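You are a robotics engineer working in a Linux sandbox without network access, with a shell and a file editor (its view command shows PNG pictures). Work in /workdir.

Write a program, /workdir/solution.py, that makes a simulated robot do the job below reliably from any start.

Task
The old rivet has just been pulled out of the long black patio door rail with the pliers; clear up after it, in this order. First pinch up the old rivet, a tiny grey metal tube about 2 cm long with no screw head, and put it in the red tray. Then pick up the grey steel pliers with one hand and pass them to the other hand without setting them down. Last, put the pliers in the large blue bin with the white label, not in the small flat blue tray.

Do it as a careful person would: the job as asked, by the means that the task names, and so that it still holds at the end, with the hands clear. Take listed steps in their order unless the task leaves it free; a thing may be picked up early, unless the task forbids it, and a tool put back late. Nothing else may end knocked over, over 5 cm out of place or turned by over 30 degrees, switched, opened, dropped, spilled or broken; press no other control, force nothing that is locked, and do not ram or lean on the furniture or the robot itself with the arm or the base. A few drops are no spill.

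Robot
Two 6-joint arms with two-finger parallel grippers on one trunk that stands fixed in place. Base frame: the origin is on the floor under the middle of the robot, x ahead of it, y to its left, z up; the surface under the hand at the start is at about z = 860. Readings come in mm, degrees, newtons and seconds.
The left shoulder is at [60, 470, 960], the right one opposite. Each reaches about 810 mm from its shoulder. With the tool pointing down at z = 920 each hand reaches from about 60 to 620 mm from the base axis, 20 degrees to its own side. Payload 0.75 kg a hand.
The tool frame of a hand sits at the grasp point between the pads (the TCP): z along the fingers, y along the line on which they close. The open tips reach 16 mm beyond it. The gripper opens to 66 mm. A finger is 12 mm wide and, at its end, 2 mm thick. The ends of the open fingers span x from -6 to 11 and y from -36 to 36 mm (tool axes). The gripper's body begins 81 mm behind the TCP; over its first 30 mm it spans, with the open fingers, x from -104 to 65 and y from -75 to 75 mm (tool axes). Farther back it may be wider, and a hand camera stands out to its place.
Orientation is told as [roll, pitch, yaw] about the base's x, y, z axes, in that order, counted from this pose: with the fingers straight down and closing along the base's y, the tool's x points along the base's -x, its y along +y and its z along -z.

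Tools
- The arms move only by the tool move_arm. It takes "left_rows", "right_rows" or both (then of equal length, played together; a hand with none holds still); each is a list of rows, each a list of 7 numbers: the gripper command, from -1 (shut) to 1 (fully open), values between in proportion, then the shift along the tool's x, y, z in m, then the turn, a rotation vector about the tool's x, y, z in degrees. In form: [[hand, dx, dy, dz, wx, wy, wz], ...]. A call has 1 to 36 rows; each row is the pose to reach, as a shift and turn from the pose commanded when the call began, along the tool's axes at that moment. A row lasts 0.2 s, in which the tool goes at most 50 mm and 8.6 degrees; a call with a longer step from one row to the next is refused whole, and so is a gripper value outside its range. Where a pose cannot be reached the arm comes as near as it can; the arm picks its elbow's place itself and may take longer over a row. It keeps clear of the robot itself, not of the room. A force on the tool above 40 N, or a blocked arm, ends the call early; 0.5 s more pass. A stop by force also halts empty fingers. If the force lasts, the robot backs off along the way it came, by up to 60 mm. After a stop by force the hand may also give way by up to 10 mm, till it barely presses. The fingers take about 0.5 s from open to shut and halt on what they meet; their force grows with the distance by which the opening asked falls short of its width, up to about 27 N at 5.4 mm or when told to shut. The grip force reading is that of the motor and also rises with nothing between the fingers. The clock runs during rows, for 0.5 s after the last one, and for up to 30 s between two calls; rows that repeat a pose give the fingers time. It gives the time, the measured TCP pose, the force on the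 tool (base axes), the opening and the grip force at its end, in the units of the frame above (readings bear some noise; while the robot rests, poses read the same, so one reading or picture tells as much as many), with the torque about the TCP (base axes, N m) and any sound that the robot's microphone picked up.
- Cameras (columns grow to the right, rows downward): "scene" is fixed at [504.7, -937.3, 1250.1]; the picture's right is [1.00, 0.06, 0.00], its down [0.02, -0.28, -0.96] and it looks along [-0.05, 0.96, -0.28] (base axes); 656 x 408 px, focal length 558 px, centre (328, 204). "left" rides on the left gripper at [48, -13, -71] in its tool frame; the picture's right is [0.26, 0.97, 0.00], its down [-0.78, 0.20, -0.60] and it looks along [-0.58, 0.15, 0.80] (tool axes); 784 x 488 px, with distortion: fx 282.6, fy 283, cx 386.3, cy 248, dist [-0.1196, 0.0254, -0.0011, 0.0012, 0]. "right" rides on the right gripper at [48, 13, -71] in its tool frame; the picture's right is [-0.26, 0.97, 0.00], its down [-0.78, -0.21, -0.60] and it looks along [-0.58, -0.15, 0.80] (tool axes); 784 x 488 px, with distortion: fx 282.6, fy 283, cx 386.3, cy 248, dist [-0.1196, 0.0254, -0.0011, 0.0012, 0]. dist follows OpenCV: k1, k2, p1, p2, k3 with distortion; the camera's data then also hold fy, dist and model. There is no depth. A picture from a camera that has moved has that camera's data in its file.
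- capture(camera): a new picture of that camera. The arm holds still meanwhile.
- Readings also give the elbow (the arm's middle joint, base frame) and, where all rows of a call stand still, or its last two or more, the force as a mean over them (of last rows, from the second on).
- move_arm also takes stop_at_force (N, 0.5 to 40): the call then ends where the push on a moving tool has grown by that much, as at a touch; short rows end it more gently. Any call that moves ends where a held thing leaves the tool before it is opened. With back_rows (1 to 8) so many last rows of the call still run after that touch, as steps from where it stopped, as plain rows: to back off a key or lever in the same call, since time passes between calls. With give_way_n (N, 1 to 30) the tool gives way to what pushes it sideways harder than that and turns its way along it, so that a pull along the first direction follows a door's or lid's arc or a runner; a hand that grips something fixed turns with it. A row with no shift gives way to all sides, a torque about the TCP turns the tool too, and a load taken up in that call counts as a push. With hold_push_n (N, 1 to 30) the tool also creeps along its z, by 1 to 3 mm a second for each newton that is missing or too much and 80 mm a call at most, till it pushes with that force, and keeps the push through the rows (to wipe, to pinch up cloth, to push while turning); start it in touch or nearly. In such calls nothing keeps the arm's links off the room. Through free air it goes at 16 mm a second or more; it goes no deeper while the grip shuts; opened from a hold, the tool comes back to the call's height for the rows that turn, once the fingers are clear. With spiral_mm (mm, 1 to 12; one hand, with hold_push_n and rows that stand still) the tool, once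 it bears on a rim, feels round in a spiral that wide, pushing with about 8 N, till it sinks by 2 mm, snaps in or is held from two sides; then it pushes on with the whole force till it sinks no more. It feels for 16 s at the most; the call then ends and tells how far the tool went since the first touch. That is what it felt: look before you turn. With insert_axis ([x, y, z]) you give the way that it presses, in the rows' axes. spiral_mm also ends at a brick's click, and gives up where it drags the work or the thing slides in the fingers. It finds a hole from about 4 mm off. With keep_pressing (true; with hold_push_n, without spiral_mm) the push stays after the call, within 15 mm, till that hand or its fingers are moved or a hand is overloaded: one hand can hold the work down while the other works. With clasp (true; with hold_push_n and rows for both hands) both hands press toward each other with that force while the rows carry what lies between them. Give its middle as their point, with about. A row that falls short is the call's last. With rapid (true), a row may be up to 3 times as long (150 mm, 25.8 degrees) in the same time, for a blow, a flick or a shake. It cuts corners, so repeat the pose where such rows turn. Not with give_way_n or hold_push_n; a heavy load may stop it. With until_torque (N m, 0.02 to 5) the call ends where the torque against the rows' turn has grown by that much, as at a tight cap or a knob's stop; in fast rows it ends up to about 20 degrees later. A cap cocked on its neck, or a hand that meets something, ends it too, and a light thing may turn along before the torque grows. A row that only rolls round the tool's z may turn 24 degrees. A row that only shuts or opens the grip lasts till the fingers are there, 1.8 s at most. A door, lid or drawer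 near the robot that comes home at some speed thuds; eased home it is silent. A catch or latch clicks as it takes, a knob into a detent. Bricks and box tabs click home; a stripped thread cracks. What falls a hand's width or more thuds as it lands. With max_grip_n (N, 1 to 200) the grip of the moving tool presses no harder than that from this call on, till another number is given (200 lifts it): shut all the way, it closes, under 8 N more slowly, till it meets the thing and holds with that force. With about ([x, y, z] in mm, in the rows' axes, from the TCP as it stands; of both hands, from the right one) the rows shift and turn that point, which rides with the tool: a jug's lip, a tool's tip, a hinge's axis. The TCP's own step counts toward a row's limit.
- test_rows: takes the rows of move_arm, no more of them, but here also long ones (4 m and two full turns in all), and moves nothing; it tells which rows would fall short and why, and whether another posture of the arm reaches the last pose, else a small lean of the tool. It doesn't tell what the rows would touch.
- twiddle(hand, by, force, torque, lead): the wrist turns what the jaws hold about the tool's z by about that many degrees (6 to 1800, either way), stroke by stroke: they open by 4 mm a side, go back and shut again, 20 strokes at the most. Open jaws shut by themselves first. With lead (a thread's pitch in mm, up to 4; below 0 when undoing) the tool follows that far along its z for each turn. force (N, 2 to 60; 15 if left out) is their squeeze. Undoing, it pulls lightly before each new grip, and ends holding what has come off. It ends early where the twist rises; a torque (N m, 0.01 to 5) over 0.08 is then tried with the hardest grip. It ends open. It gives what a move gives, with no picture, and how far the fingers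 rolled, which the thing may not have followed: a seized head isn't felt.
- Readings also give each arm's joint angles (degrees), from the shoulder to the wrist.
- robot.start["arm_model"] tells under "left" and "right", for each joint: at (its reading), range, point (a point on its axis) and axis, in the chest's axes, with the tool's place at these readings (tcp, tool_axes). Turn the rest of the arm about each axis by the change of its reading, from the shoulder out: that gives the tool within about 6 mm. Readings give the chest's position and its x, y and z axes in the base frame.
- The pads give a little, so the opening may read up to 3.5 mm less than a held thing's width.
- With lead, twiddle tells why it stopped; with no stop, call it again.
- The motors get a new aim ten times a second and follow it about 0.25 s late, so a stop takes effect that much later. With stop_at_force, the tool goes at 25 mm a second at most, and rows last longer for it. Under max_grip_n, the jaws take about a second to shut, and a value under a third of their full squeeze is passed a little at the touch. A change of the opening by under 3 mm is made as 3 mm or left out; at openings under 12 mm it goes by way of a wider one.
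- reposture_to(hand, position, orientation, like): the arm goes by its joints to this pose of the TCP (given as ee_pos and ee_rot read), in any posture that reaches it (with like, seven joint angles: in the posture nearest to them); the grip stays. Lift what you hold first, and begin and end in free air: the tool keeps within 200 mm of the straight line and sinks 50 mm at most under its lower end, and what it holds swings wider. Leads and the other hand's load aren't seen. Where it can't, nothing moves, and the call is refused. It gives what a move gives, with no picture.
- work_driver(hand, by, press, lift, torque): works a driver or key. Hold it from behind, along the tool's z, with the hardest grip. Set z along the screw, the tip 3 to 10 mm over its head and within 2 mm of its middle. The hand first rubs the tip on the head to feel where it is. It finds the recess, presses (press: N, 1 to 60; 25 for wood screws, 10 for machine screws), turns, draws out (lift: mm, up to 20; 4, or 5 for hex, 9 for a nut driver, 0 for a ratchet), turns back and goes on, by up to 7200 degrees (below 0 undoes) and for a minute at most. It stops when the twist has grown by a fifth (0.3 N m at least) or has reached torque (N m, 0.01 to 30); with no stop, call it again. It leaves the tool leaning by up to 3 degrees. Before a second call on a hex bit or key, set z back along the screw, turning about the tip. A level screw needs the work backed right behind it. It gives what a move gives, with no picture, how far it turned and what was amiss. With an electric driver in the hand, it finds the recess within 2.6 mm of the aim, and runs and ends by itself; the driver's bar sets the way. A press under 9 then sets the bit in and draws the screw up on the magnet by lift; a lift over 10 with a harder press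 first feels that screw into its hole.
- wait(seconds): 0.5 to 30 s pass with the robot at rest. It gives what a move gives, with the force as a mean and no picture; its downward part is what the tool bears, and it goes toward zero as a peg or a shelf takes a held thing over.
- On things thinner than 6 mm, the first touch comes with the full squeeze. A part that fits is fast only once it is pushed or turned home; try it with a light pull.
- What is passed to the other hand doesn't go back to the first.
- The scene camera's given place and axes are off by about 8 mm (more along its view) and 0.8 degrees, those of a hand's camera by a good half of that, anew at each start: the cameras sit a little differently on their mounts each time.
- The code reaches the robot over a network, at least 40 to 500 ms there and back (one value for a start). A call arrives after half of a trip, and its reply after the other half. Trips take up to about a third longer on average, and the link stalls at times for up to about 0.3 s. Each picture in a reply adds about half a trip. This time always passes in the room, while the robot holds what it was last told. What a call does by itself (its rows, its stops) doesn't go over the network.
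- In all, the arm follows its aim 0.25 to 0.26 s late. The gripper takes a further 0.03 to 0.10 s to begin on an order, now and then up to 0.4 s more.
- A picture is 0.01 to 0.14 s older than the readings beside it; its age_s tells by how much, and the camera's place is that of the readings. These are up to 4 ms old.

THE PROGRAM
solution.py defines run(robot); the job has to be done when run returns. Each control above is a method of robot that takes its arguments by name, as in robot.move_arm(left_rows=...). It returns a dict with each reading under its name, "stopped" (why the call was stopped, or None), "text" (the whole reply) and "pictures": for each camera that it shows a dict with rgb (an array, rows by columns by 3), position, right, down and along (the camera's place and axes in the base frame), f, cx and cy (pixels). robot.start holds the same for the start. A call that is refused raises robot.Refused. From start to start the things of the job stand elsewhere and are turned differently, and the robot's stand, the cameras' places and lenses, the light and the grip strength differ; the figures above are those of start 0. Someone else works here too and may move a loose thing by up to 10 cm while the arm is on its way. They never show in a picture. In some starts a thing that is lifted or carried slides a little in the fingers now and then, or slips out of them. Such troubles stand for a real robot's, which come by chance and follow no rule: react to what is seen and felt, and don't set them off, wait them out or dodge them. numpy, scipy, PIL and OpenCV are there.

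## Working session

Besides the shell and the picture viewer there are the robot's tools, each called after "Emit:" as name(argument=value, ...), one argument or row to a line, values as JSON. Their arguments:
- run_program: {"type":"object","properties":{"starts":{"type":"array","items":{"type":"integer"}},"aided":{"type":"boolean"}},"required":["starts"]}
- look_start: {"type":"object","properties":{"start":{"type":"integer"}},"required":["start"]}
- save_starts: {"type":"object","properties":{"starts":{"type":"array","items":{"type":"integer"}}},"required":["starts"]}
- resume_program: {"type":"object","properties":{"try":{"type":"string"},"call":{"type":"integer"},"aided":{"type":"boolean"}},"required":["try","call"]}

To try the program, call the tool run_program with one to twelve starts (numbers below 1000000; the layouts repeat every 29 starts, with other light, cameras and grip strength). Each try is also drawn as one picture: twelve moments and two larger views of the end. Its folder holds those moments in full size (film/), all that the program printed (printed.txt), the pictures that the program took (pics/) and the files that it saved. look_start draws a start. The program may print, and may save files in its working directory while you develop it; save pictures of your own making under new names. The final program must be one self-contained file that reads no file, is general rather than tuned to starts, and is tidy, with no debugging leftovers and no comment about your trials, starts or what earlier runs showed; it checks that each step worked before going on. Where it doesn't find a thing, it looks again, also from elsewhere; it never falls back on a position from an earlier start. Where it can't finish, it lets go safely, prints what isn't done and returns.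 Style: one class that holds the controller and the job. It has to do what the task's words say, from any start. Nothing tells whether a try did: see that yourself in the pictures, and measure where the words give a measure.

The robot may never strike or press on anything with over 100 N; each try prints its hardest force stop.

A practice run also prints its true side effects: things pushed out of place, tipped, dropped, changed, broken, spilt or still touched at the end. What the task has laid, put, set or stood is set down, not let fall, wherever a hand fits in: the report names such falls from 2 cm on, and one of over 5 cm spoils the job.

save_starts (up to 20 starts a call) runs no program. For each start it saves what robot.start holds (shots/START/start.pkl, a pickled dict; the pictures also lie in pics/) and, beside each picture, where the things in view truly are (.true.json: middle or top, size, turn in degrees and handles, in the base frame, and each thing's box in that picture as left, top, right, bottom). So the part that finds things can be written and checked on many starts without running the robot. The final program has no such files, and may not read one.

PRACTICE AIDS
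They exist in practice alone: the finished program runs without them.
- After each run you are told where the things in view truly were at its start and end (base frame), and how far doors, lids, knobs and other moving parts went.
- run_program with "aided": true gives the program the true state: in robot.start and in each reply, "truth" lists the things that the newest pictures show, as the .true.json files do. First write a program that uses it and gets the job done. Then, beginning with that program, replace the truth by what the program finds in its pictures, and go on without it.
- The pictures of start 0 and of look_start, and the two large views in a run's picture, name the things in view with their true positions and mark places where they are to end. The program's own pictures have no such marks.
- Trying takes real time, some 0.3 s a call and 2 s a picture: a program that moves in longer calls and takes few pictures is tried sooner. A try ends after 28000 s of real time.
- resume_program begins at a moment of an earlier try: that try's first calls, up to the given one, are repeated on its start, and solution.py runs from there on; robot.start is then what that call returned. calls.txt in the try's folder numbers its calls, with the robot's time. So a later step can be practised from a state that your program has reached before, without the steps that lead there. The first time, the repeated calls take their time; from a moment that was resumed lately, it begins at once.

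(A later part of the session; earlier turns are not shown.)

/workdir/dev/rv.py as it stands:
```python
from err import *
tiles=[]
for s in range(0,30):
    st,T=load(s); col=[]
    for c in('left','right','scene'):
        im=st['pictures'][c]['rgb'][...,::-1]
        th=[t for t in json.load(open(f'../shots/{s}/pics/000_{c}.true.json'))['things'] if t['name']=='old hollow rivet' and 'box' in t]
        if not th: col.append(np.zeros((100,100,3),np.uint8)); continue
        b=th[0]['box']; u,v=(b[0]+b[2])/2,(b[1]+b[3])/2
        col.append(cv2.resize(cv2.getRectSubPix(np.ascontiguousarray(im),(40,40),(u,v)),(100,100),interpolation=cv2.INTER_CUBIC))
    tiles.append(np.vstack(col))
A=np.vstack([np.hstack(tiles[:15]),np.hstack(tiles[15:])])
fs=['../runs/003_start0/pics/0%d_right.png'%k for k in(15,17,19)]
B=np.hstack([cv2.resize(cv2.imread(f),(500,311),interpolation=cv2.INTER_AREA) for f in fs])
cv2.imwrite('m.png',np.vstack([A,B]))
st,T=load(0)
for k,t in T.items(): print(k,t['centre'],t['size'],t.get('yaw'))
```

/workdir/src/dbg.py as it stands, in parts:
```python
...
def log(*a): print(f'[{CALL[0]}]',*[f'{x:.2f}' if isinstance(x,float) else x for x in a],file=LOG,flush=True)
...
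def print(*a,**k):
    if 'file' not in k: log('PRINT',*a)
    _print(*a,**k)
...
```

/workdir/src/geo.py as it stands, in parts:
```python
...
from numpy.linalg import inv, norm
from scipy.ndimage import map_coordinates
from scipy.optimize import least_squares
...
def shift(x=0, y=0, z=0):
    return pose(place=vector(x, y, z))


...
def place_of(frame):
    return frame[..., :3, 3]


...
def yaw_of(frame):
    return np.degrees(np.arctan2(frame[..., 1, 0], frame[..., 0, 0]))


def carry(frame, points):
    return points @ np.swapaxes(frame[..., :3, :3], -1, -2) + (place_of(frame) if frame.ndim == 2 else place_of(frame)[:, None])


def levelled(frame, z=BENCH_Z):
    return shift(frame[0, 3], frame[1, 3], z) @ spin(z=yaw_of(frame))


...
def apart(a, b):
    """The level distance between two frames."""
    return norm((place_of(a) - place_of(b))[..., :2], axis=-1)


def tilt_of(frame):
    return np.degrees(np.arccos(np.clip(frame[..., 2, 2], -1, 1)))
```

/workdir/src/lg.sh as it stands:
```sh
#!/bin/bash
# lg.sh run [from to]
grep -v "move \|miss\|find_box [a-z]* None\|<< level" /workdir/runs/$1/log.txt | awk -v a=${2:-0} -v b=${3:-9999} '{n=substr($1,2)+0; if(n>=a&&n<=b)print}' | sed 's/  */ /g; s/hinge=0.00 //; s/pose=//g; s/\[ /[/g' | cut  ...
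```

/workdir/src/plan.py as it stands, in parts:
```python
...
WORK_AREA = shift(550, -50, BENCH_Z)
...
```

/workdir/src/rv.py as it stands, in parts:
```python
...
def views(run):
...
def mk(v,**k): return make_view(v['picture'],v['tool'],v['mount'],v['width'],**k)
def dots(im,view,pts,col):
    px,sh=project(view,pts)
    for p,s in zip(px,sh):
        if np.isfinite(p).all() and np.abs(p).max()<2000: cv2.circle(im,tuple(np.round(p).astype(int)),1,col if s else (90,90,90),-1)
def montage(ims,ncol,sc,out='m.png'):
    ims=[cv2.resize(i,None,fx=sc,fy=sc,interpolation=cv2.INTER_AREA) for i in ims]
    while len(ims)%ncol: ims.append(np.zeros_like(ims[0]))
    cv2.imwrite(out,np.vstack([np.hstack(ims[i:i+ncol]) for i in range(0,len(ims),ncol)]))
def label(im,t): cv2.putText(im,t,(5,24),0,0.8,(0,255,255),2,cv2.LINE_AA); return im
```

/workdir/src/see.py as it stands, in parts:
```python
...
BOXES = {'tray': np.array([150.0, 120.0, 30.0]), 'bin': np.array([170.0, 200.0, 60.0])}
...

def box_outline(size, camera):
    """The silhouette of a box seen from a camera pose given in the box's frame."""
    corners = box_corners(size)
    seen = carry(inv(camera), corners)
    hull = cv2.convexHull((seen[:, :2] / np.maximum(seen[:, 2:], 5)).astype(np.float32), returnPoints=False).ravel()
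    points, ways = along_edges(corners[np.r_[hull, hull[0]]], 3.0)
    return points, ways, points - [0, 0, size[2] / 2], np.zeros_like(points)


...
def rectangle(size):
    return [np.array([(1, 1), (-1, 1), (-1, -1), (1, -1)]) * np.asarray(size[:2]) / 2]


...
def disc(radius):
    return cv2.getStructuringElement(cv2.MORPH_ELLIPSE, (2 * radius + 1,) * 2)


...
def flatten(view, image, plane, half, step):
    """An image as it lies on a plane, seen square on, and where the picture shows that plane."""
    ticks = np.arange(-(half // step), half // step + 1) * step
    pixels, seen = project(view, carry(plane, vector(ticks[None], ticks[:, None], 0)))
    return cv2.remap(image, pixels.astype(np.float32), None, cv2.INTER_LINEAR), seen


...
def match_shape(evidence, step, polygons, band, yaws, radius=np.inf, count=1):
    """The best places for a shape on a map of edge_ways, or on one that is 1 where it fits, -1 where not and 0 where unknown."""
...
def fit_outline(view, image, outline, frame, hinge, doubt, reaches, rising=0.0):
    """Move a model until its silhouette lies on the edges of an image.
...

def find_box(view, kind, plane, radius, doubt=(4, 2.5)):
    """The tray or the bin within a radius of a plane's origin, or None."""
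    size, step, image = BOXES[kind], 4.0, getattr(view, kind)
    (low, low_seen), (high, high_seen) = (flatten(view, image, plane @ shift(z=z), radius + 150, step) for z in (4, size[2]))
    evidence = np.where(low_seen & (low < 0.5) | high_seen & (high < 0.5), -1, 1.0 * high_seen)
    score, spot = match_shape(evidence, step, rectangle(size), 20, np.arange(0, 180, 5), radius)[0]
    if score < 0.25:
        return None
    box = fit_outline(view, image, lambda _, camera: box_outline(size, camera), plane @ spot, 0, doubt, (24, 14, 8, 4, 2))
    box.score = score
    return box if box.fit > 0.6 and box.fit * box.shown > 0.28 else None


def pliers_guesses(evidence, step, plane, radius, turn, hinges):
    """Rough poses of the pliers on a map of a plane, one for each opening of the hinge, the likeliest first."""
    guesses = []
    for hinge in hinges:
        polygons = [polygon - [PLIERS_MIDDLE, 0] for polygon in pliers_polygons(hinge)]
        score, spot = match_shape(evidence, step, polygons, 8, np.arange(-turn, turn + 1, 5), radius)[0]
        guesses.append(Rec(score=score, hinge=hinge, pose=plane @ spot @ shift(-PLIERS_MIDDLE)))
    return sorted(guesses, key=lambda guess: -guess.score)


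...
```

View /workdir/runs/013_start101/film.png

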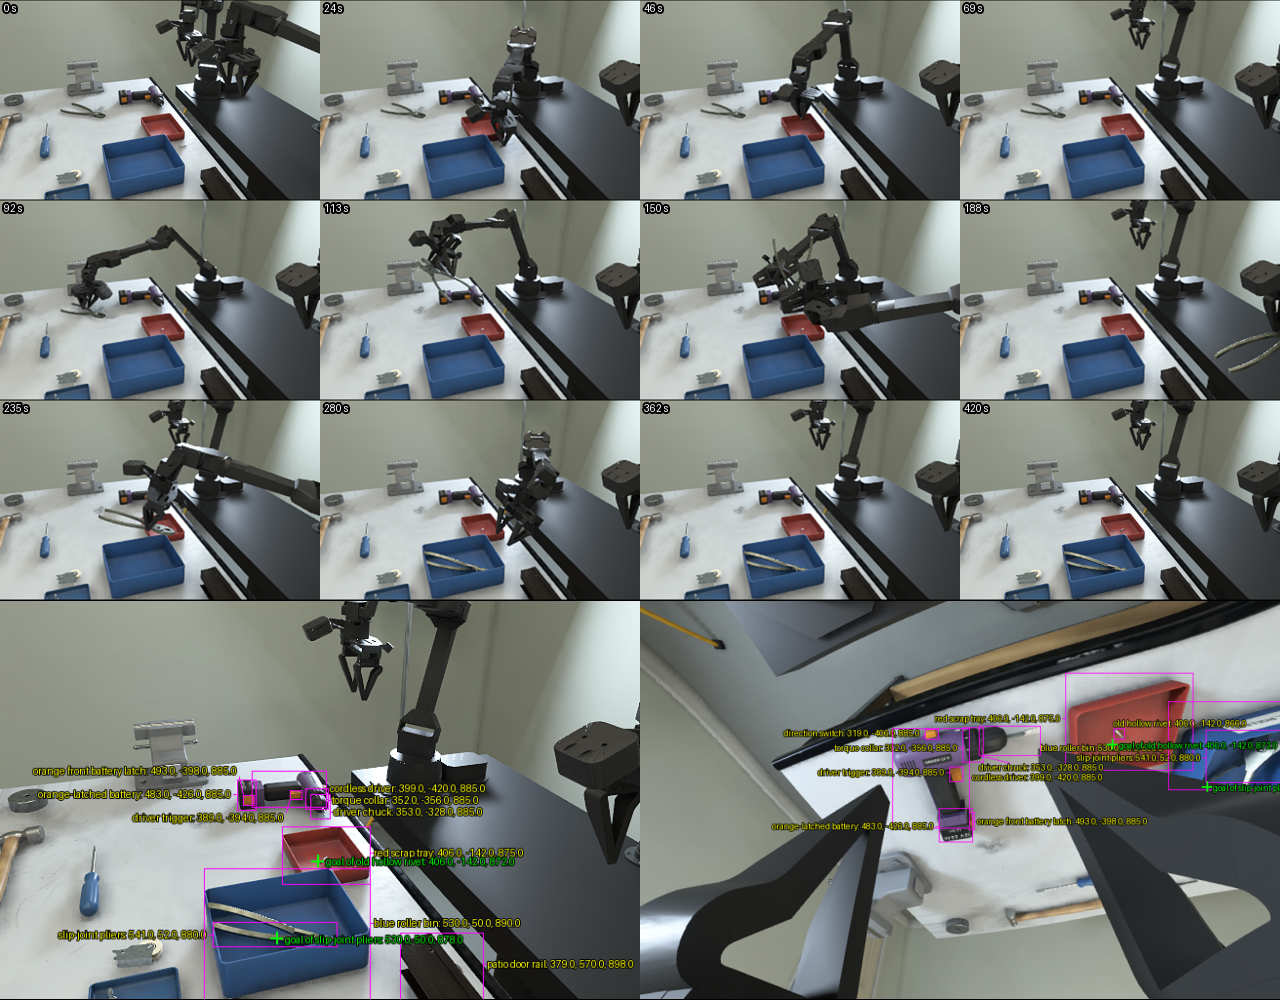

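```bash
cd /workdir/src; grep "find_box bin" ../runs/013_start101/log.txt | sed 's/  */ /g' | cut -c1-120 | head -30; tail -1 ../runs/013_start101/log.txt; cat > t22.py <<'E'
from rv import *
run=sys.argv[1]; calls=[int(a) for a in sys.argv[2:]]
ims=[]
for v in views(run):
    if v['call'] in calls:
        view=mk(v,held=v['held']); im=v['picture']['rgb'][...,::-1].copy()
        b=cv2.cvtColor((np.clip(view.bin,0,1)*255*(1-0.6*view.hidden)).astype(np.uint8),cv2.COLOR_GRAY2BGR)
        box=find_box(view,'bin',WORK_AREA,400)
        if box: dots(b,view,carry(box.pose,box_outline(BOXES['bin'],inv(box.pose)@view.camera)[0]),(0,0,255))
        ims+= [label(im,f"{v['call']} {v['hand']}"),b]
montage(ims,4,0.6)
E
python3 t22.py 013_start101 25 28 65 69 73 97
```

```text
[0] find_box bin None
[0] find_box bin None
[3] find_box bin {pose=<[534.4 64.6 865. ] [-1.4 -0.2 93.3]> hinge=0.00 shown=0.69 fit=0.87 gain=10.17 score=0.56}
[17] find_box bin None
[19] find_box bin None
[25] find_box bin {pose=<[524.1 58.5 858.1] [ 0.1 0.1 92.8]> hinge=0.00 shown=0.71 fit=0.80 gain=8.15 score=0.65}
[28] find_box bin {pose=<[555.4 48.9 860.4] [-1. -1.2 88.6]> hinge=0.00 shown=0.86 fit=0.71 gain=9.91 score=0.82}
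[31] find_box bin None
[65] find_box bin None
[67] find_box bin None
[69] find_box bin None
[73] find_box bin {pose=<[544.5 49.9 856.6] [ 1.5 0.4 93.2]> hinge=0.00 shown=0.88 fit=0.62 gain=5.49 score=0.72}
[76] find_box bin None
[78] find_box bin None
[80] find_box bin None
[84] find_box bin {pose=<[549.2 51.3 860.6] [ 0.1 -0. 93.4]> hinge=0.00 shown=0.87 fit=0.63 gain=6.24 score=0.73}
[87] find_box bin None
[89] find_box bin None
[94] find_box bin None
[102] find_box bin {pose=<[549.5 50.8 861. ] [-0.4 1. 92.9]> hinge=0.00 shown=0.83 fit=0.65 gain=7.14 score=0.48}
[104] find_box bin {pose=<[582. 39.3 860.2] [-0.8 -0.1 2.4]> hinge=0.00 shown=0.77 fit=0.63 gain=3.45 score=0.49}
[108] find_box bin {pose=<[533.1 45.4 854.3] [-0.8 -1.6 87.5]> hinge=0.00 shown=0.55 fit=0.74 gain=12.36 score=0.42}
[111] find_box bin None
[114] find_box bin {pose=<[537. 36.5 861.3] [-1.1 0.1 88.6]> hinge=0.00 shown=0.73 fit=0.85 gain=11.97 score=0.56}
[117] find_box bin {pose=<[532.7 62.1 864. ] [-1.2 -0.2 93. ]> hinge=0.00 shown=0.83 fit=0.84 gain=11.75 score=0.52}
[119] find_box bin None
[121] find_box bin {pose=<[511.9 41.5 859.2] [-0. 0.2 94. ]> hinge=0.00 shown=0.36 fit=0.78 gain=8.39 score=0.25}
[123] find_box bin None
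[126] find_box bin {pose=<[522.6 44.2 850.5] [ 1.5 -1.5 88.7]> hinge=0.00 shown=0.80 fit=0.94 gain=22.28 score=0.44}
[129] find_box bin {pose=<[525.6 47.7 855.4] [-1.9 0.7 93.2]> hinge=0.00 shown=0.71 fit=0.83 gain=13.75 score=0.37}
[142] mounts 0.85 [ 45.6 -13.4 -69. ] 0.85 [ 49.5  12.3 -66. ] t 419.60
```

View /workdir/src/m.png

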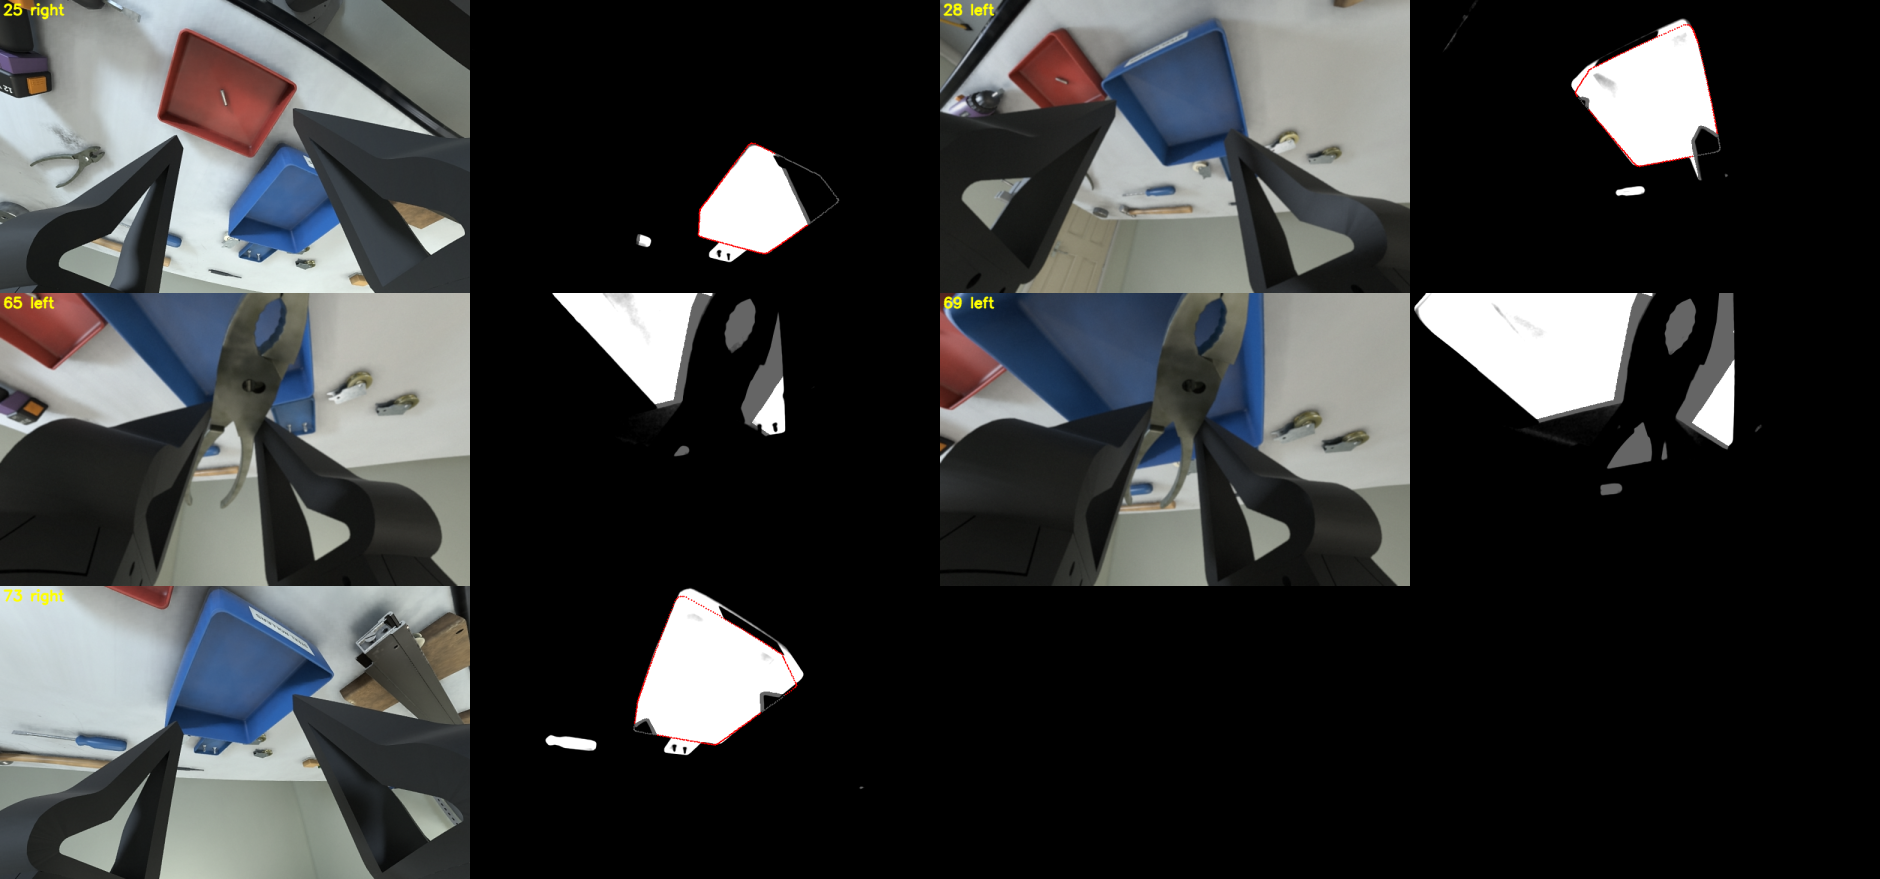

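```bash
cd /workdir/src; awk '{n=substr($1,2)+0; if(n>=39&&n<=46)print}' ../runs/013_start101/log.txt | grep "move\|miss" | cut -c1-170; grep -h "STOP" ../runs/013_start101/log.txt | cut -c150-700 | head -1; for r in 10 102 103 105 107 108 109; do echo "== $r"; sed -n '/>> stow_pliers/,$p' ../runs/013_start$r/log.txt | grep "find_box bin\|find_pliers\|locate_box" | sed 's/  */ /g; s/hinge=0.00 //; s/pose=//' | cut -c1-120; done
```

```text
[39]     move r t 92.10 [651.2, -403.9, 876.4] [-3.5, 14.4, 126.2] F [6.5, 3.5, 11.7] w 66.00 24.20 g 1.70  
[40]     move r t 93.80 [651.5, -404.7, 876.0] [-3.4, 14.5, 126.3] F [-16.6, -1.9, 4.7] w 66.00 6.20 g 33.00  
[41]     move r t 98.20 [652.3, -406.9, 998.8] [-8.4, 17.9, 126.4] F [32.5, 5.8, 5.5] w 66.00 6.20 g 33.60  
[41]       miss [  2.5  -2.  -15.7] q [  10   40   41  -12   83 -117]
[42]     move r t 99.90 [646.0, -381.3, 995.5] [-12.2, 11.5, 120.8] F [3.9, 1.4, 2.1] w 66.00 6.20 g 32.80 stopped in row 6 (right hand): the force on the tool passed its
[43]     move r t 103.00 [646.6, -384.7, 1011.7] [-13.5, 13.0, 120.4] F [14.5, 2.9, 0.8] w 66.00 6.20 g 33.00  
[43]       miss [ 1.1 -3.6 -3.1] q [  11   40   41   -6   83 -112]
[44]     move r t 104.50 [641.0, -372.0, 1010.9] [-14.7, 9.7, 117.2] F [-21.1, -3.4, -8.5] w 66.00 6.20 g 33.00 stopped in row 4 (right hand): the force on the tool passe
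[45]     move r t 113.00 [514.2, -129.9, 1100.5] [54.2, -27.1, 21.8] F [27.3, 8.6, 2.8] w 66.00 6.20 g 32.60  
[46]     move r t 120.90 [488.0, -48.5, 1151.2] [137.7, 69.0, 49.3] F [-1.5, -1.4, 1.7] w 66.00 6.20 g 32.90  
 now the measured one | right joints allow a turn about the tool's z of: [280.0, -60.0] stops so far: 1, the hardest at 40 N stopped in row 6 (right hand): the force on the tool passed its limit at 40 N (the readings are from after the stop); the commanded pose is now the measured one
== 10
[62] find_box bin None
[64] find_box bin None
[66] find_box bin {<[557. 20.2 858.4] [ 0.2 1.3 87.1]> shown=0.35 fit=0.90 gain=12.30 score=0.34}
[74] find_box bin {<[560. 26.1 859.2] [-1.1 -0.6 83.8]> shown=0.81 fit=0.93 gain=21.20 score=0.55}
[74] find_pliers None
[74] find_pliers None
[74] find_pliers None
[76] find_box bin {<[559.1 27.6 864.6] [-1. -2.7 83.8]> shown=0.78 fit=0.99 gain=26.23 score=0.49}
[76] find_pliers None
[76] find_pliers None
[76] find_pliers None
[79] find_box bin {<[562. 20.1 858.2] [-0.8 -0.5 87. ]> shown=0.75 fit=0.80 gain=16.53 score=0.53}
[79] find_pliers {<[511.2 59.3 862.9] [ -0.6 -1.1 141.1]> hinge=0.58 shown=0.79 fit=0.62 gain=7.36}
== 102
[59] find_box bin {<[529.4 106.2 860.6] [ 0.4 -0.8 3.3]> shown=0.45 fit=1.00 gain=16.38 score=0.38}
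[61] find_box bin {<[527. 105. 859.4] [0.3 0.5 3.2]> shown=0.42 fit=0.99 gain=17.37 score=0.34}
[63] find_box bin {<[528.2 103.8 860.9] [-0.5 0.6 3.4]> shown=0.41 fit=0.99 gain=20.76 score=0.30}
[70] find_box bin {<[529.6 105. 861.6] [-0.4 -0.5 2.8]> shown=0.77 fit=0.91 gain=22.53 score=0.52}
[70] find_pliers {<[489.6 156.8 866.5] [ -0.2 0.3 128.7]> hinge=0.17 shown=1.00 fit=0.62 gain=9.60}
== 103
[95] find_box bin None
[97] find_box bin {<[581.5 49.4 858.7] [-0.3 0.2 89.6]> shown=0.38 fit=0.81 gain=10.66 score=0.30}
[99] find_box bin {<[580.2 49.9 858.2] [ 0. 0.2 89.8]> shown=0.42 fit=0.90 gain=15.30 score=0.33}
[107] find_box bin {<[583. 52.3 860.5] [-1.2 1.4 92.1]> shown=0.79 fit=0.91 gain=20.32 score=0.50}
[107] find_pliers None
[107] find_pliers None
[107] find_pliers None
[109] find_box bin {<[581.1 54.2 858.1] [ 0.6 0.6 92. ]> shown=0.79 fit=0.97 gain=26.73 score=0.52}
[109] find_pliers None
[109] find_pliers None
[109] find_pliers None
[113] find_box bin {<[586.3 47.2 856.6] [ 0.5 0.3 89.5]> shown=0.85 fit=0.74 gain=12.34 score=0.58}
[113] find_pliers {<[538.4 84.5 862.9] [ 0. 0.2 142.3]> hinge=2.39 shown=0.92 fit=0.57 gain=5.13}
[116] find_box bin None
== 105
[59] find_box bin {<[498.7 37.3 857.3] [-0.4 0. 94.7]> shown=0.40 fit=0.96 gain=12.38 score=0.36}
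[61] find_box bin {<[497.1 38.3 857.1] [ 0.1 -0.2 94.5]> shown=0.38 fit=0.96 gain=14.25 score=0.33}
[63] find_box bin {<[497.9 38.2 858.6] [-0.2 -0.6 94.4]> shown=0.36 fit=0.96 gain=16.65 score=0.29}
[71] find_box bin {<[491.6 33.9 858.8] [ 0.2 -0.4 92.5]> shown=0.73 fit=0.92 gain=20.71 score=0.55}
[71] find_pliers None
[71] find_pliers None
[71] find_pliers None
[73] find_box bin {<[492.8 30. 857.1] [ 0.4 0.9 92.1]> shown=0.89 fit=0.91 gain=25.28 score=0.61}
[73] find_pliers None
[73] find_pliers None
[73] find_pliers None
[76] find_box bin {<[503.1 39.5 858.4] [-0.9 -0.5 94.4]> shown=0.68 fit=0.96 gain=15.63 score=0.62}
[76] find_pliers {<[450.4 73.2 859.7] [ -0.4 -2.1 147.4]> hinge=0.89 shown=0.91 fit=0.73 gain=8.37}
== 107
[59] find_box bin None
[61] find_box bin {<[561.5 12.6 856. ] [ 0.8 0.2 168.6]> shown=0.48 fit=0.77 gain=10.38 score=0.35}
[63] find_box bin {<[561.5 15. 856.3] [ 0. -0.3 168.4]> shown=0.46 fit=0.75 gain=10.52 score=0.33}
[73] find_box bin {<[565.9 10.9 857.9] [ 0.2 0.1 172.1]> shown=0.71 fit=0.87 gain=18.58 score=0.54}
[73] find_pliers None
[73] find_pliers None
[73] find_pliers None
[75] find_box bin {<[569.6 3.2 855.6] [ 1.4 -0.1 171. ]> shown=0.84 fit=0.94 gain=24.65 score=0.63}
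[75] find_pliers None
[75] find_pliers None
[75] find_pliers None
[78] find_box bin {<[556.7 6.8 854.4] [ -1.1 0.2 168.5]> shown=0.76 fit=0.82 gain=16.50 score=0.51}
[78] find_pliers {<[534.1 63.8 860.1] [ -0.2 -2.1 114.3]> hinge=1.61 shown=0.69 fit=0.72 gain=7.56}
== 108
[63] find_box bin {<[537.5 82.2 855.8] [ 1.6 1.3 81. ]> shown=0.39 fit=0.88 gain=11.14 score=0.33}
[65] find_box bin {<[540.5 83.6 855.6] [-1.6 -0.7 82.1]> shown=0.39 fit=0.89 gain=11.93 score=0.32}
[67] find_box bin {<[536.4 82.7 856.8] [-0.1 -1.6 82.4]> shown=0.37 fit=0.96 gain=16.97 score=0.27}
[74] find_box bin {<[538.5 75. 856.4] [-0.1 0.4 81.8]> shown=0.83 fit=0.88 gain=22.12 score=0.54}
[74] find_pliers {<[504.1 116.2 861. ] [ -0.4 -1. 132.5]> hinge=0.38 shown=1.00 fit=0.60 gain=7.93}
== 109
[58] find_box bin {<[544.4 6.6 864.7] [-0.6 -1.6 -2.3]> shown=0.47 fit=0.84 gain=10.89 score=0.30}
[60] find_box bin {<[539. 7.3 862. ] [ 0. -0.1 -2.2]> shown=0.49 fit=0.84 gain=12.56 score=0.34}
[62] find_box bin {<[539.4 7.3 863.3] [ 0.2 0.8 -2. ]> shown=0.48 fit=0.84 gain=15.17 score=0.33}
[70] find_box bin {<[543.2 4.1 858.5] [-0. 0.2 -1.4]> shown=0.79 fit=0.89 gain=20.79 score=0.57}
[70] find_pliers None
[70] find_pliers None
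[70] find_pliers None
[72] find_box bin {<[545.1 -0.9 857.7] [ 0.8 -0.4 177.9]> shown=0.84 fit=0.87 gain=20.49 score=0.69}
[72] find_pliers None
[72] find_pliers None
[72] find_pliers None
[75] find_box bin {<[540.6 -8.7 857.6] [ -3.4 1.2 178.2]> shown=0.72 fit=0.69 gain=9.52 score=0.45}
[75] find_pliers {<[501.6 50.5 872.8] [ 0.1 0.3 123.3]> hinge=0.94 shown=0.61 fit=0.61 gain=3.94}
```

```bash
cd /workdir/src; W=170 ./lg.sh 013_start103 | grep -v "find_box\|<< stowing\|pliers_grasp {final=False\|rivet_" | sed -n '/locate_pliers/,$p' | head -70; grep "find_box tray {" ../runs/013_start107/log.txt | sed 's/  */ /g' | cut -c1-70
```

```text
[42] >> locate_pliers
[45] find_pliers {<[687.7 -229.2 863.7] [-0.3 0.3 127.3]> hinge=11.03 shown=0.98 fit=0.93 gain=26.10}
[45] << locate_pliers {<[687.7 -229.2 863.7] [-0.3 0.3 127.3]> hinge=11.03 shown=0.98 fit=0.93 gain=26.10}
[45] >> grasp_pliers {<[687.7 -229.2 863.7] [-0.3 0.3 127.3]> hinge=11.03 shown=0.98 fit=0.93 gain=26.10}
[45] << pliers_grasp {final=True x=-76.00 side=1.00 tool=<[6.5 6.7 16.6] [-156. -15. -180.]> held=<[-71.9 -8.3 -6.4] [176.3 14.6 165.7]> opening=24.00 cost=4.30}
[51] find_pliers {<[685.6 -225.6 861.1] [0.1 0.9 126.8]> hinge=11.32 shown=1.00 fit=0.93 gain=33.72}
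[53] find_pliers {<[684.8 -224.7 861.6] [0.1 1. 126.9]> hinge=11.23 shown=0.88 fit=0.91 gain=37.08}
[56] << touch None
[58] << seize 8.00 True
[58] << grasp_pliers None
[58] >> pass_pliers right
[58] << meeting <[505. -46.6 1142.6] [-29.5 -61.5 -61.1]>
[60] STOP stopped in row 19 (right hand): the held thing left the tool; the commanded pose is now the measured one | right joints allow a turn about the tool's z of: [230
[60] PRINT Trying again: the pliers slipped out of the right hand.
[60] >> locate_pliers
[62] find_pliers {<[689.5 -125.2 862.4] [-0.1 0.1 99.9]> hinge=0.69 shown=0.90 fit=0.90 gain=18.47}
[62] << locate_pliers {<[689.5 -125.2 862.4] [-0.1 0.1 99.9]> hinge=0.69 shown=0.90 fit=0.90 gain=18.47}
[62] >> grasp_pliers {<[689.5 -125.2 862.4] [-0.1 0.1 99.9]> hinge=0.69 shown=0.90 fit=0.90 gain=18.47}
[62] << pliers_grasp {final=True x=-76.00 side=1.00 tool=<[-5.4 5.6 17.4] [-160. 30. -180.]> held=<[-65.6 -8.3 54.1] [-175. -29.6 170. ]> opening=24.00 cost=4.00}
[65] find_pliers {<[689.1 -123.5 860.3] [-0.6 1.2 98.5]> hinge=0.88 shown=1.00 fit=0.87 gain=28.43}
[69] find_pliers {<[688.1 -123.7 861.6] [-0.8 1.2 98.5]> hinge=0.89 shown=0.70 fit=0.95 gain=35.88}
[72] << touch None
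[74] << seize 6.40 True
[74] << grasp_pliers None
[74] >> pass_pliers right
[74] << meeting <[454.7 -55.4 1156.6] [-156.2 -68.4 54.2]>
[79] find_held_pliers {<[449. -19.5 1088.6] [-45.8 74.9 29.4]> hinge=25.40 shown=1.00 fit=0.90 gain=20.75}
[79] find_held_pliers {<[449. -19.7 1088.7] [-45.7 74.9 29.6]> hinge=25.41 shown=1.00 fit=0.90 gain=21.11}
[83] find_held_pliers {<[447.4 -19.1 1089.2] [-44.5 74.6 31.2]> hinge=25.38 shown=0.79 fit=0.89 gain=22.65}
[85] find_held_pliers {<[446.8 -18.8 1089. ] [-44.8 74.8 30.2]> hinge=25.70 shown=0.73 fit=0.87 gain=23.02}
[87] find_held_pliers {<[446.2 -18.6 1088.8] [-44.1 74.7 31.1]> hinge=25.72 shown=0.71 fit=0.87 gain=25.53}
[89] << seize 27.70 True
[90] << pass_pliers None
[90] >> stow_pliers left
[91] >> bring left bin (150, 110, 80)
[101] << bring None
[103] << stow_pliers None
[103] >> locate_pliers
[107] find_pliers None
[107] find_pliers None
[107] find_pliers None
[109] find_pliers None
[109] find_pliers None
[109] find_pliers None
[113] find_pliers {<[538.4 84.5 862.9] [0. 0.2 142.3]> hinge=2.39 shown=0.92 fit=0.57 gain=5.13}
[113] << locate_pliers {<[538.4 84.5 862.9] [0. 0.2 142.3]> hinge=2.39 shown=0.92 fit=0.57 gain=5.13}
[113] << persist True
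[113] >> persist 8
[113] >> locate_rivet
[116] speck_in_tray True
[116] << locate_rivet <[512.4 -214.1 858.4] [0. -0. 77.6]>
[116] << persist True
[116] >> persist 4
[116] >> withdraw
[117] << withdraw True
[117] << persist True
[117] PRINT Done: put the rivet in the red tray
[117] PRINT Done: pass the pliers to the other hand
[117] PRINT Done: put the pliers in the blue bin
[117] PRINT Done: take the hands clear
[117] mounts 0.93 [48.4 -10.5 -70.3] 0.85 [51.8 17.5 -80.6] t 307.70
[0] find_box tray {pose=<[ 366.5 -148.8 846.8] [-0.6 -3.1 84. ]> hinge
[0] find_box tray {pose=<[ 355.1 -153.1 855.7] [ 3. -0.2 88.2]> hinge=
[3] find_box tray {pose=<[ 371.5 -157. 860.1] [-0.2 0.6 88.2]> hinge=0
[16] find_box tray {pose=<[ 372.8 -132.8 859.5] [ 0.1 -0.8 88.5]> hing
[18] find_box tray {pose=<[ 373.7 -135. 860.1] [-0.2 -0.2 88.1]> hinge
[24] find_box tray {pose=<[ 373.4 -136.6 860.1] [ 0. -0.1 88.8]> hinge
[27] find_box tray {pose=<[ 367.3 -131.2 855.6] [-0.3 -0.4 84.8]> hing
[59] find_box tray {pose=<[ 369.2 -125.3 854.1] [-1.1 -0.9 84. ]> hing
[61] find_box tray {pose=<[ 349.1 -134. 859.1] [ -0. 0.2 175.2]> hinge
```

```bash
cd /workdir/src; cat > t23.py <<'E'
from rv import *
ims=[]
for run,calls in (('013_start10',(74,76)),('013_start103',(107,)),('013_start105',(71,)),('013_start107',(73,)),('013_start101',(102,))):
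  for v in views(run):
    if v['call'] in calls:
        view=mk(v,held=v['held']); im=v['picture']['rgb'][...,::-1].copy()
        g=lambda x: cv2.cvtColor((np.clip(x,0,1)*255).astype(np.uint8),cv2.COLOR_GRAY2BGR)
        c=(slice(0,330),slice(170,620))
        ims+= [label(im[c].copy(),f"{run[-3:]} {v['call']} {v['hand']}"),g(view.olive)[c],g(1-view.bin)[c]]
montage(ims,6,0.7)
E
python3 t23.py
```

```text
(no output)
```

View /workdir/src/m.png

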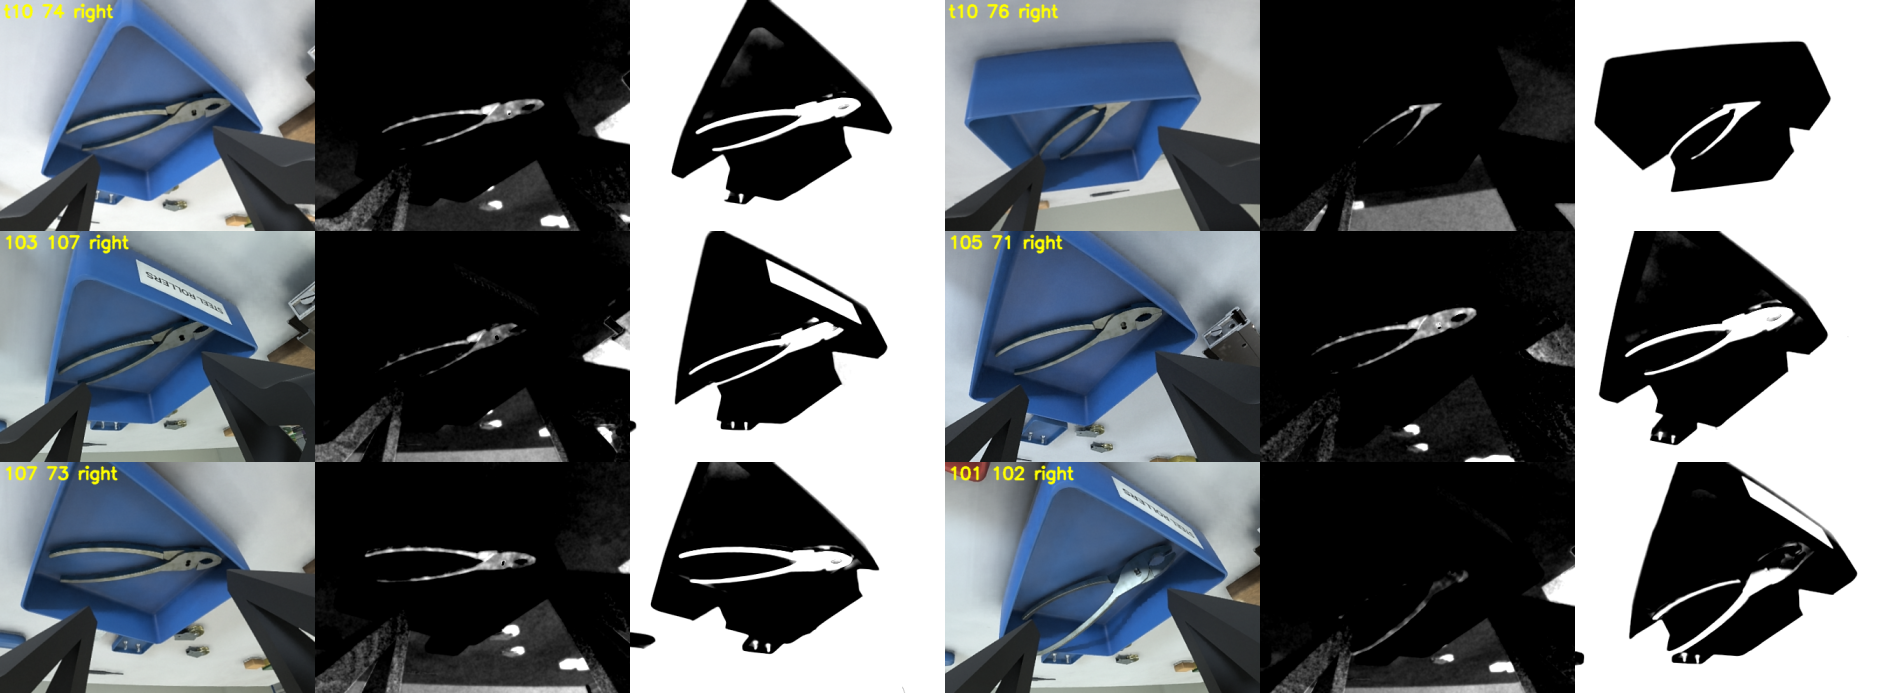

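```bash
cd /workdir/src; cp see.py see_v3.py; python3 - <<'E'
s=open('see.py').read()
a=s.index('def find_box'); b=s.index('def pliers_guesses')
s=s[:a]+'''def find_box(view, kind, plane, radius, doubt=(4, 2.5), known=None):
    """The tray or the bin within a radius of a plane's origin, or None. Near its known pose a smaller part of it will do."""
    size, step, image = BOXES[kind], 4.0, getattr(view, kind)
    image = np.where(cv2.erode(binary_fill_holes(image > 0.15).astype(np.uint8), disc(1)), 1, image)
    (low, low_seen), (high, high_seen) = (flatten(view, image, plane @ shift(z=z), radius + 150, step) for z in (4, size[2]))
    evidence = np.where(low_seen & (low < 0.5) | high_seen & (high < 0.5), -1, 1.0 * high_seen)
    score, spot = match_shape(evidence, step, rectangle(size), 20, np.arange(0, 180, 5), radius)[0]
    starts = [plane @ spot @ shift(x, y) for x, y in ((0, 0), (12, 0), (-12, 0), (0, 12), (0, -12))] if score > 0.15 else []
    fits = [fit_outline(view, image, partial(box_outline, size), start, 0, doubt, (20, 12, 8, 4, 2))
            for start in starts + ([] if known is None else [levelled(known)])]
    box = max(fits, key=lambda fit: fit.gain, default=None)
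    if box is None:
        return None
    box.score = score
    return box


'''+s[b:]
s=s.replace("def box_outline(size, camera):","def box_outline(size, _, camera):")
open('see.py','w').write(s)
g=open('geo.py').read()
g=g.replace("from scipy.ndimage import map_coordinates","from scipy.ndimage import binary_fill_holes, map_coordinates")
open('geo.py','w').write(g)
E
cat > t24.py <<'E'
# box regression on logged views
from rv import *
import re,see_v3
from multiprocessing import Pool
def one(run):
    out=[]; L=open(f'/workdir/runs/{run}/log.txt').read()
    calls={int(c) for c in re.findall(r'\[(\d+)\] +find_box',L)}
    known={}
    for v in views(run):
        if v['call'] not in calls: continue
        view=mk(v,held=v['held'])
        for kind in BOXES:
            o=see_v3.find_box(view,kind,WORK_AREA,400); t=time.time(); n=find_box(view,kind,WORK_AREA,400,known=known.get(kind)); t=time.time()-t
            if n and n.fit>0.75 and n.fit*n.shown>0.28: known[kind]=n.pose
            out.append(dict(run=run,call=v['call'],hand=v['hand'],kind=kind,old=o,new=n,held=bool(len(v['held'])),t=t,known=known.get(kind)))
    return out
if __name__=='__main__':
    runs=[r.split('/')[-1] for r in sorted(glob.glob('/workdir/runs/013_*'))]+['012_start17','012_start8','012_start26']
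    R=sum(Pool(6).map(one,runs),[]); pickle.dump(R,open('boxes.pkl','wb'))
    f=lambda b: 'None' if b is None else '%s %4.0f t%.0f f%.2f sh%.2f sc%.2f'%(np.round(place_of(b.pose)).astype(int),yaw_of(b.pose)%180,tilt_of(b.pose),b.fit,b.shown,b.score)
    for r in R:
        o,n=r['old'],r['new']
        same=o and n and apart(o.pose,n.pose)<4 and n.fit>0.8
        if not same and (o or (n and n.fit*n.shown>0.12)): print(r['run'][-3:],r['call'],r['hand'][0],'H'*r['held'],r['kind'],f(o),'|',f(n))
    print(len(R),np.mean([r['t'] for r in R]))
E
nproc; OMP_NUM_THREADS=1 python3 t24.py
```

```text
2
t10 28 l  tray [ 455 -357  862]  102 t1 f1.00 sh0.37 sc0.29 | [ 466 -330  867]   13 t1 f0.99 sh0.36 sc0.29
t10 62 l H tray [ 487 -372  848]  104 t2 f0.86 sh0.66 sc0.58 | [ 465 -338  864]   14 t1 f0.87 sh0.58 sc0.62
t10 62 l H bin None | [559  20 858]   86 t1 f0.86 sh0.25 sc0.29
t10 64 l H bin None | [559  18 862]   87 t1 f0.77 sh0.30 sc0.31
t10 66 l H tray None | [ 486 -361  864]  104 t1 f0.95 sh0.21 sc0.21
t10 79 l  tray None | [ 489 -358  854]  104 t1 f0.94 sh0.18 sc0.23
101 0 l  bin None | [556  53 876]   90 t4 f0.88 sh0.85 sc0.63
101 0 r  bin None | [500  44 854]    3 t1 f0.93 sh0.36 sc0.29
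101 17 r  bin None | [525  59 864]   93 t1 f0.91 sh0.45 sc0.20
101 19 r  bin None | [522  55 859]   94 t0 f0.97 sh0.22 sc0.18
101 28 l  tray [ 439 -114  871]    0 t4 f0.64 sh0.67 sc0.55 | [ 421 -141  847]   89 t5 f0.86 sh0.65 sc0.56
101 28 l  bin [555  49 860]   89 t2 f0.71 sh0.86 sc0.82 | [548  50 863]   89 t5 f0.86 sh0.87 sc0.82
101 31 r  bin None | [523  55 860]    4 t0 f0.94 sh0.30 sc0.22
101 65 l H tray [ 411 -130  858]   89 t1 f0.74 sh0.41 sc0.33 | [ 411 -128  859]   89 t1 f0.75 sh0.40 sc0.34
101 65 l H bin None | [545  46 861]   87 t1 f0.86 sh0.29 sc0.27
101 67 l H tray None | [ 405 -171  856]   88 t2 f0.63 sh0.40 sc0.27
101 67 l H bin None | [536  45 860]   88 t2 f0.86 sh0.31 sc0.30
101 69 l H tray None | [ 402 -184  855]   88 t2 f0.71 sh0.32 sc0.22
101 69 l H bin None | [534  44 859]   88 t3 f0.97 sh0.30 sc0.28
101 73 r  bin [544  50 857]   93 t2 f0.62 sh0.88 sc0.72 | [534  48 858]   93 t2 f0.86 sh0.85 sc0.75
101 76 l H tray [ 408 -132  859]   89 t0 f0.74 sh0.39 sc0.31 | [ 408 -133  859]   89 t0 f0.74 sh0.39 sc0.32
101 76 l H bin None | [538  46 861]   88 t1 f0.92 sh0.25 sc0.30
101 78 l H tray None | [ 403 -169  858]   88 t1 f0.65 sh0.37 sc0.26
101 78 l H bin None | [535  45 859]   88 t2 f0.96 sh0.28 sc0.29
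101 80 l H bin None | [533  44 859]   88 t2 f1.00 sh0.24 sc0.26
101 84 r  bin [549  51 861]   93 t0 f0.63 sh0.87 sc0.73 | [539  50 862]   93 t3 f0.89 sh0.86 sc0.73
101 87 l H tray [ 407 -132  859]   89 t0 f0.76 sh0.39 sc0.30 | [ 408 -145  854]   89 t2 f0.80 sh0.39 sc0.31
101 87 l H bin None | [538  46 860]   88 t0 f0.92 sh0.25 sc0.30
101 89 l H tray None | [ 404 -170  857]   88 t1 f0.70 sh0.35 sc0.26
101 89 l H bin None | [535  45 860]   88 t1 f0.93 sh0.28 sc0.29
101 94 l H bin None | [536  44 859]   88 t2 f0.93 sh0.23 sc0.25
101 102 r  bin [549  51 861]   93 t1 f0.65 sh0.83 sc0.48 | [538  50 862]   92 t4 f0.89 sh0.79 sc0.53
101 104 r  bin [582  39 860]    2 t1 f0.63 sh0.77 sc0.49 | [539  48 863]   92 t2 f0.87 sh0.82 sc0.45
101 111 r  bin None | [529  51 860]   93 t2 f0.88 sh0.43 sc0.34
101 114 l  tray None | [ 391 -140  862]  178 t1 f0.83 sh0.30 sc0.24
101 119 r  bin None | [517  60 869]   93 t2 f0.81 sh0.40 sc0.40
101 121 r  bin [512  42 859]   94 t0 f0.78 sh0.36 sc0.25 | [512  41 859]   94 t0 f0.78 sh0.36 sc0.25
101 139 r  bin None | [508  51 859]   93 t2 f0.79 sh0.35 sc0.23
101 141 r  bin None | [515  41 855]   93 t1 f0.88 sh0.33 sc0.26
102 18 r  bin None | [529 114 861]    3 t0 f1.00 sh0.23 sc0.24
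102 30 r  bin None | [522 110 862]    5 t0 f0.93 sh0.15 sc0.21
102 61 l H tray None | [ 443 -249  862]   91 t0 f0.95 sh0.36 sc0.22
102 63 l H tray None | [ 444 -249  862]   90 t0 f0.89 sh0.26 sc0.20
103 3 r  bin None | [587  64 866]   92 t3 f0.85 sh0.70 sc0.63
103 18 r  bin None | [584  62 865]   93 t2 f0.89 sh0.70 sc0.64
103 39 r  bin None | [572  57 859]   93 t0 f0.92 sh0.32 sc0.22
103 45 r  bin None | [566  39 854]   93 t1 f0.69 sh0.21 sc0.20
103 62 r  bin None | [572  50 854]   93 t1 f0.98 sh0.22 sc0.28
103 95 l H bin None | [583  48 860]   89 t0 f0.85 sh0.30 sc0.27
103 97 l H bin [581  49 859]   90 t0 f0.81 sh0.38 sc0.30 | [581  49 859]   90 t0 f0.79 sh0.37 sc0.30
103 113 l  bin [586  47 857]   89 t1 f0.74 sh0.85 sc0.58 | [586  47 857]   89 t1 f0.77 sh0.85 sc0.71
103 116 r  bin None | [571  62 864]   93 t1 f0.94 sh0.30 sc0.22
105 15 r  bin None | [498  37 863]   92 t2 f1.00 sh0.37 sc0.22
105 17 r  bin None | [483  38 857]    0 t2 f0.96 sh0.27 sc0.23
105 29 r  bin None | [492  38 862]   93 t1 f0.98 sh0.17 sc0.20
105 76 l  tray None | [ 391 -173  855]  166 t1 f1.00 sh0.14 sc0.23
107 0 r  bin [519   6 856]   81 t1 f0.77 sh0.45 sc0.38 | [538  19 854]  171 t1 f1.00 sh0.35 sc0.38
107 18 r  bin None | [565  18 860]  171 t1 f0.96 sh0.18 sc0.26
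107 30 r  bin None | [549  20 860]  172 t0 f1.00 sh0.13 sc0.24
107 59 l H bin None | [566  14 856]  168 t1 f0.76 sh0.31 sc0.23
107 61 l H tray [ 349 -137  861]  175 t1 f0.69 sh0.45 sc0.33 | [ 365 -126  860]   85 t1 f0.92 sh0.46 sc0.39
107 61 l H bin [562  13 856]  169 t1 f0.77 sh0.48 sc0.35 | [562  13 856]  169 t1 f0.80 sh0.48 sc0.35
107 63 l H tray None | [ 363 -125  858]   84 t0 f0.82 sh0.49 sc0.29
107 63 l H bin [561  15 856]  168 t0 f0.75 sh0.46 sc0.33 | [561  15 856]  168 t0 f0.75 sh0.46 sc0.32
107 75 r  tray None | [ 377 -144  861]   87 t1 f0.70 sh0.20 sc0.23
108 0 r  bin None | [520  57 854]   85 t1 f0.51 sh0.26 sc0.23
108 31 r  bin None | [511  65 860]   88 t1 f0.93 sh0.14 sc0.19
108 74 l  tray None | [ 420 -293  865]   93 t1 f0.98 sh0.21 sc0.23
109 0 r  bin [530  -2 848]   88 t3 f0.67 sh0.57 sc0.33 | [530  -2 847]   88 t3 f0.67 sh0.57 sc0.33
109 18 r  bin None | [543   8 858]  178 t1 f0.85 sh0.39 sc0.21
109 24 r  bin None | [543   9 857]  177 t2 f0.86 sh0.61 sc0.54
109 27 l  tray [ 431 -223  847]   87 t3 f0.85 sh0.67 sc0.55 | [ 447 -192  869]  177 t2 f0.89 sh0.58 sc0.57
109 30 r  tray None | [ 451 -180  864]  178 t1 f1.00 sh0.29 sc0.23
109 30 r  bin None | [543  11 859]  177 t0 f0.89 sh0.20 sc0.22
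109 58 l H tray [ 452 -184  862]  177 t1 f0.78 sh0.92 sc0.72 | [ 452 -183  862]  177 t1 f0.79 sh0.92 sc0.74
109 60 l H tray [ 447 -182  860]  177 t1 f0.70 sh0.90 sc0.64 | [ 447 -182  861]  177 t1 f0.70 sh0.90 sc0.64
109 62 l H tray [ 424 -213  849]   85 t3 f0.62 sh0.90 sc0.46 | [ 447 -187  861]  178 t0 f0.72 sh0.64 sc0.46
109 70 r  tray None | [ 453 -186  860]  178 t0 f0.70 sh0.21 sc0.24
109 72 r  tray [ 453 -190  860]  177 t1 f0.78 sh0.57 sc0.52 | [ 452 -189  860]  177 t1 f0.78 sh0.57 sc0.53
109 75 l  tray None | [ 450 -185  858]  177 t0 f0.60 sh0.55 sc0.24
109 75 l  bin [541  -9 858]  178 t4 f0.69 sh0.72 sc0.45 | [541   5 861]  178 t1 f0.85 sh0.72 sc0.49
t17 22 r  bin None | [547 191 853]  179 t2 f0.99 sh0.38 sc0.22
t17 67 r  bin None | [564 175 862]   90 t1 f1.00 sh0.21 sc0.22
t17 99 l H bin None | [552 182 862]   99 t1 f0.70 sh0.45 sc0.35
t17 101 l H bin [551 180 860]   99 t1 f0.73 sh0.41 sc0.31 | [551 179 860]   99 t1 f0.73 sh0.41 sc0.31
t17 103 l H tray None | [500 -76 863]  179 t1 f1.00 sh0.22 sc0.23
t17 103 l H bin [549 179 860]   99 t0 f0.71 sh0.41 sc0.28 | [549 179 860]   99 t0 f0.70 sh0.40 sc0.28
rt8 3 l  bin None | [609 206 861]   87 t1 f0.95 sh0.53 sc0.44
rt8 31 r  bin None | [609 206 849]  180 t2 f0.82 sh0.36 sc0.22
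rt8 68 l H tray None | [490 -99 860]   81 t0 f0.96 sh0.33 sc0.24
t26 0 r  bin None | [533  19 858]   80 t1 f0.99 sh0.42 sc0.22
t26 3 r  tray [ 418 -239  858]    6 t1 f0.99 sh0.41 sc0.39 | [ 434 -252  859]   96 t0 f0.98 sh0.42 sc0.40
t26 17 r  bin [532  40 855]  169 t3 f0.94 sh0.50 sc0.40 | [541  15 868]   80 t3 f0.97 sh0.45 sc0.40
t26 19 r  bin [525  38 858]  170 t1 f0.96 sh0.47 sc0.50 | [536  14 865]   80 t1 f0.96 sh0.42 sc0.50
t26 25 r  bin None | [532  13 861]   80 t0 f0.78 sh0.38 sc0.36
t26 31 r  bin None | [535  18 863]   80 t1 f0.91 sh0.17 sc0.20
t26 97 l H bin [529   9 860]   83 t0 f0.81 sh0.44 sc0.34 | [529   9 860]   83 t0 f0.79 sh0.44 sc0.34
t26 99 l H tray None | [ 439 -262  860]  100 t0 f1.00 sh0.19 sc0.16
340 0.8526246225132662
```

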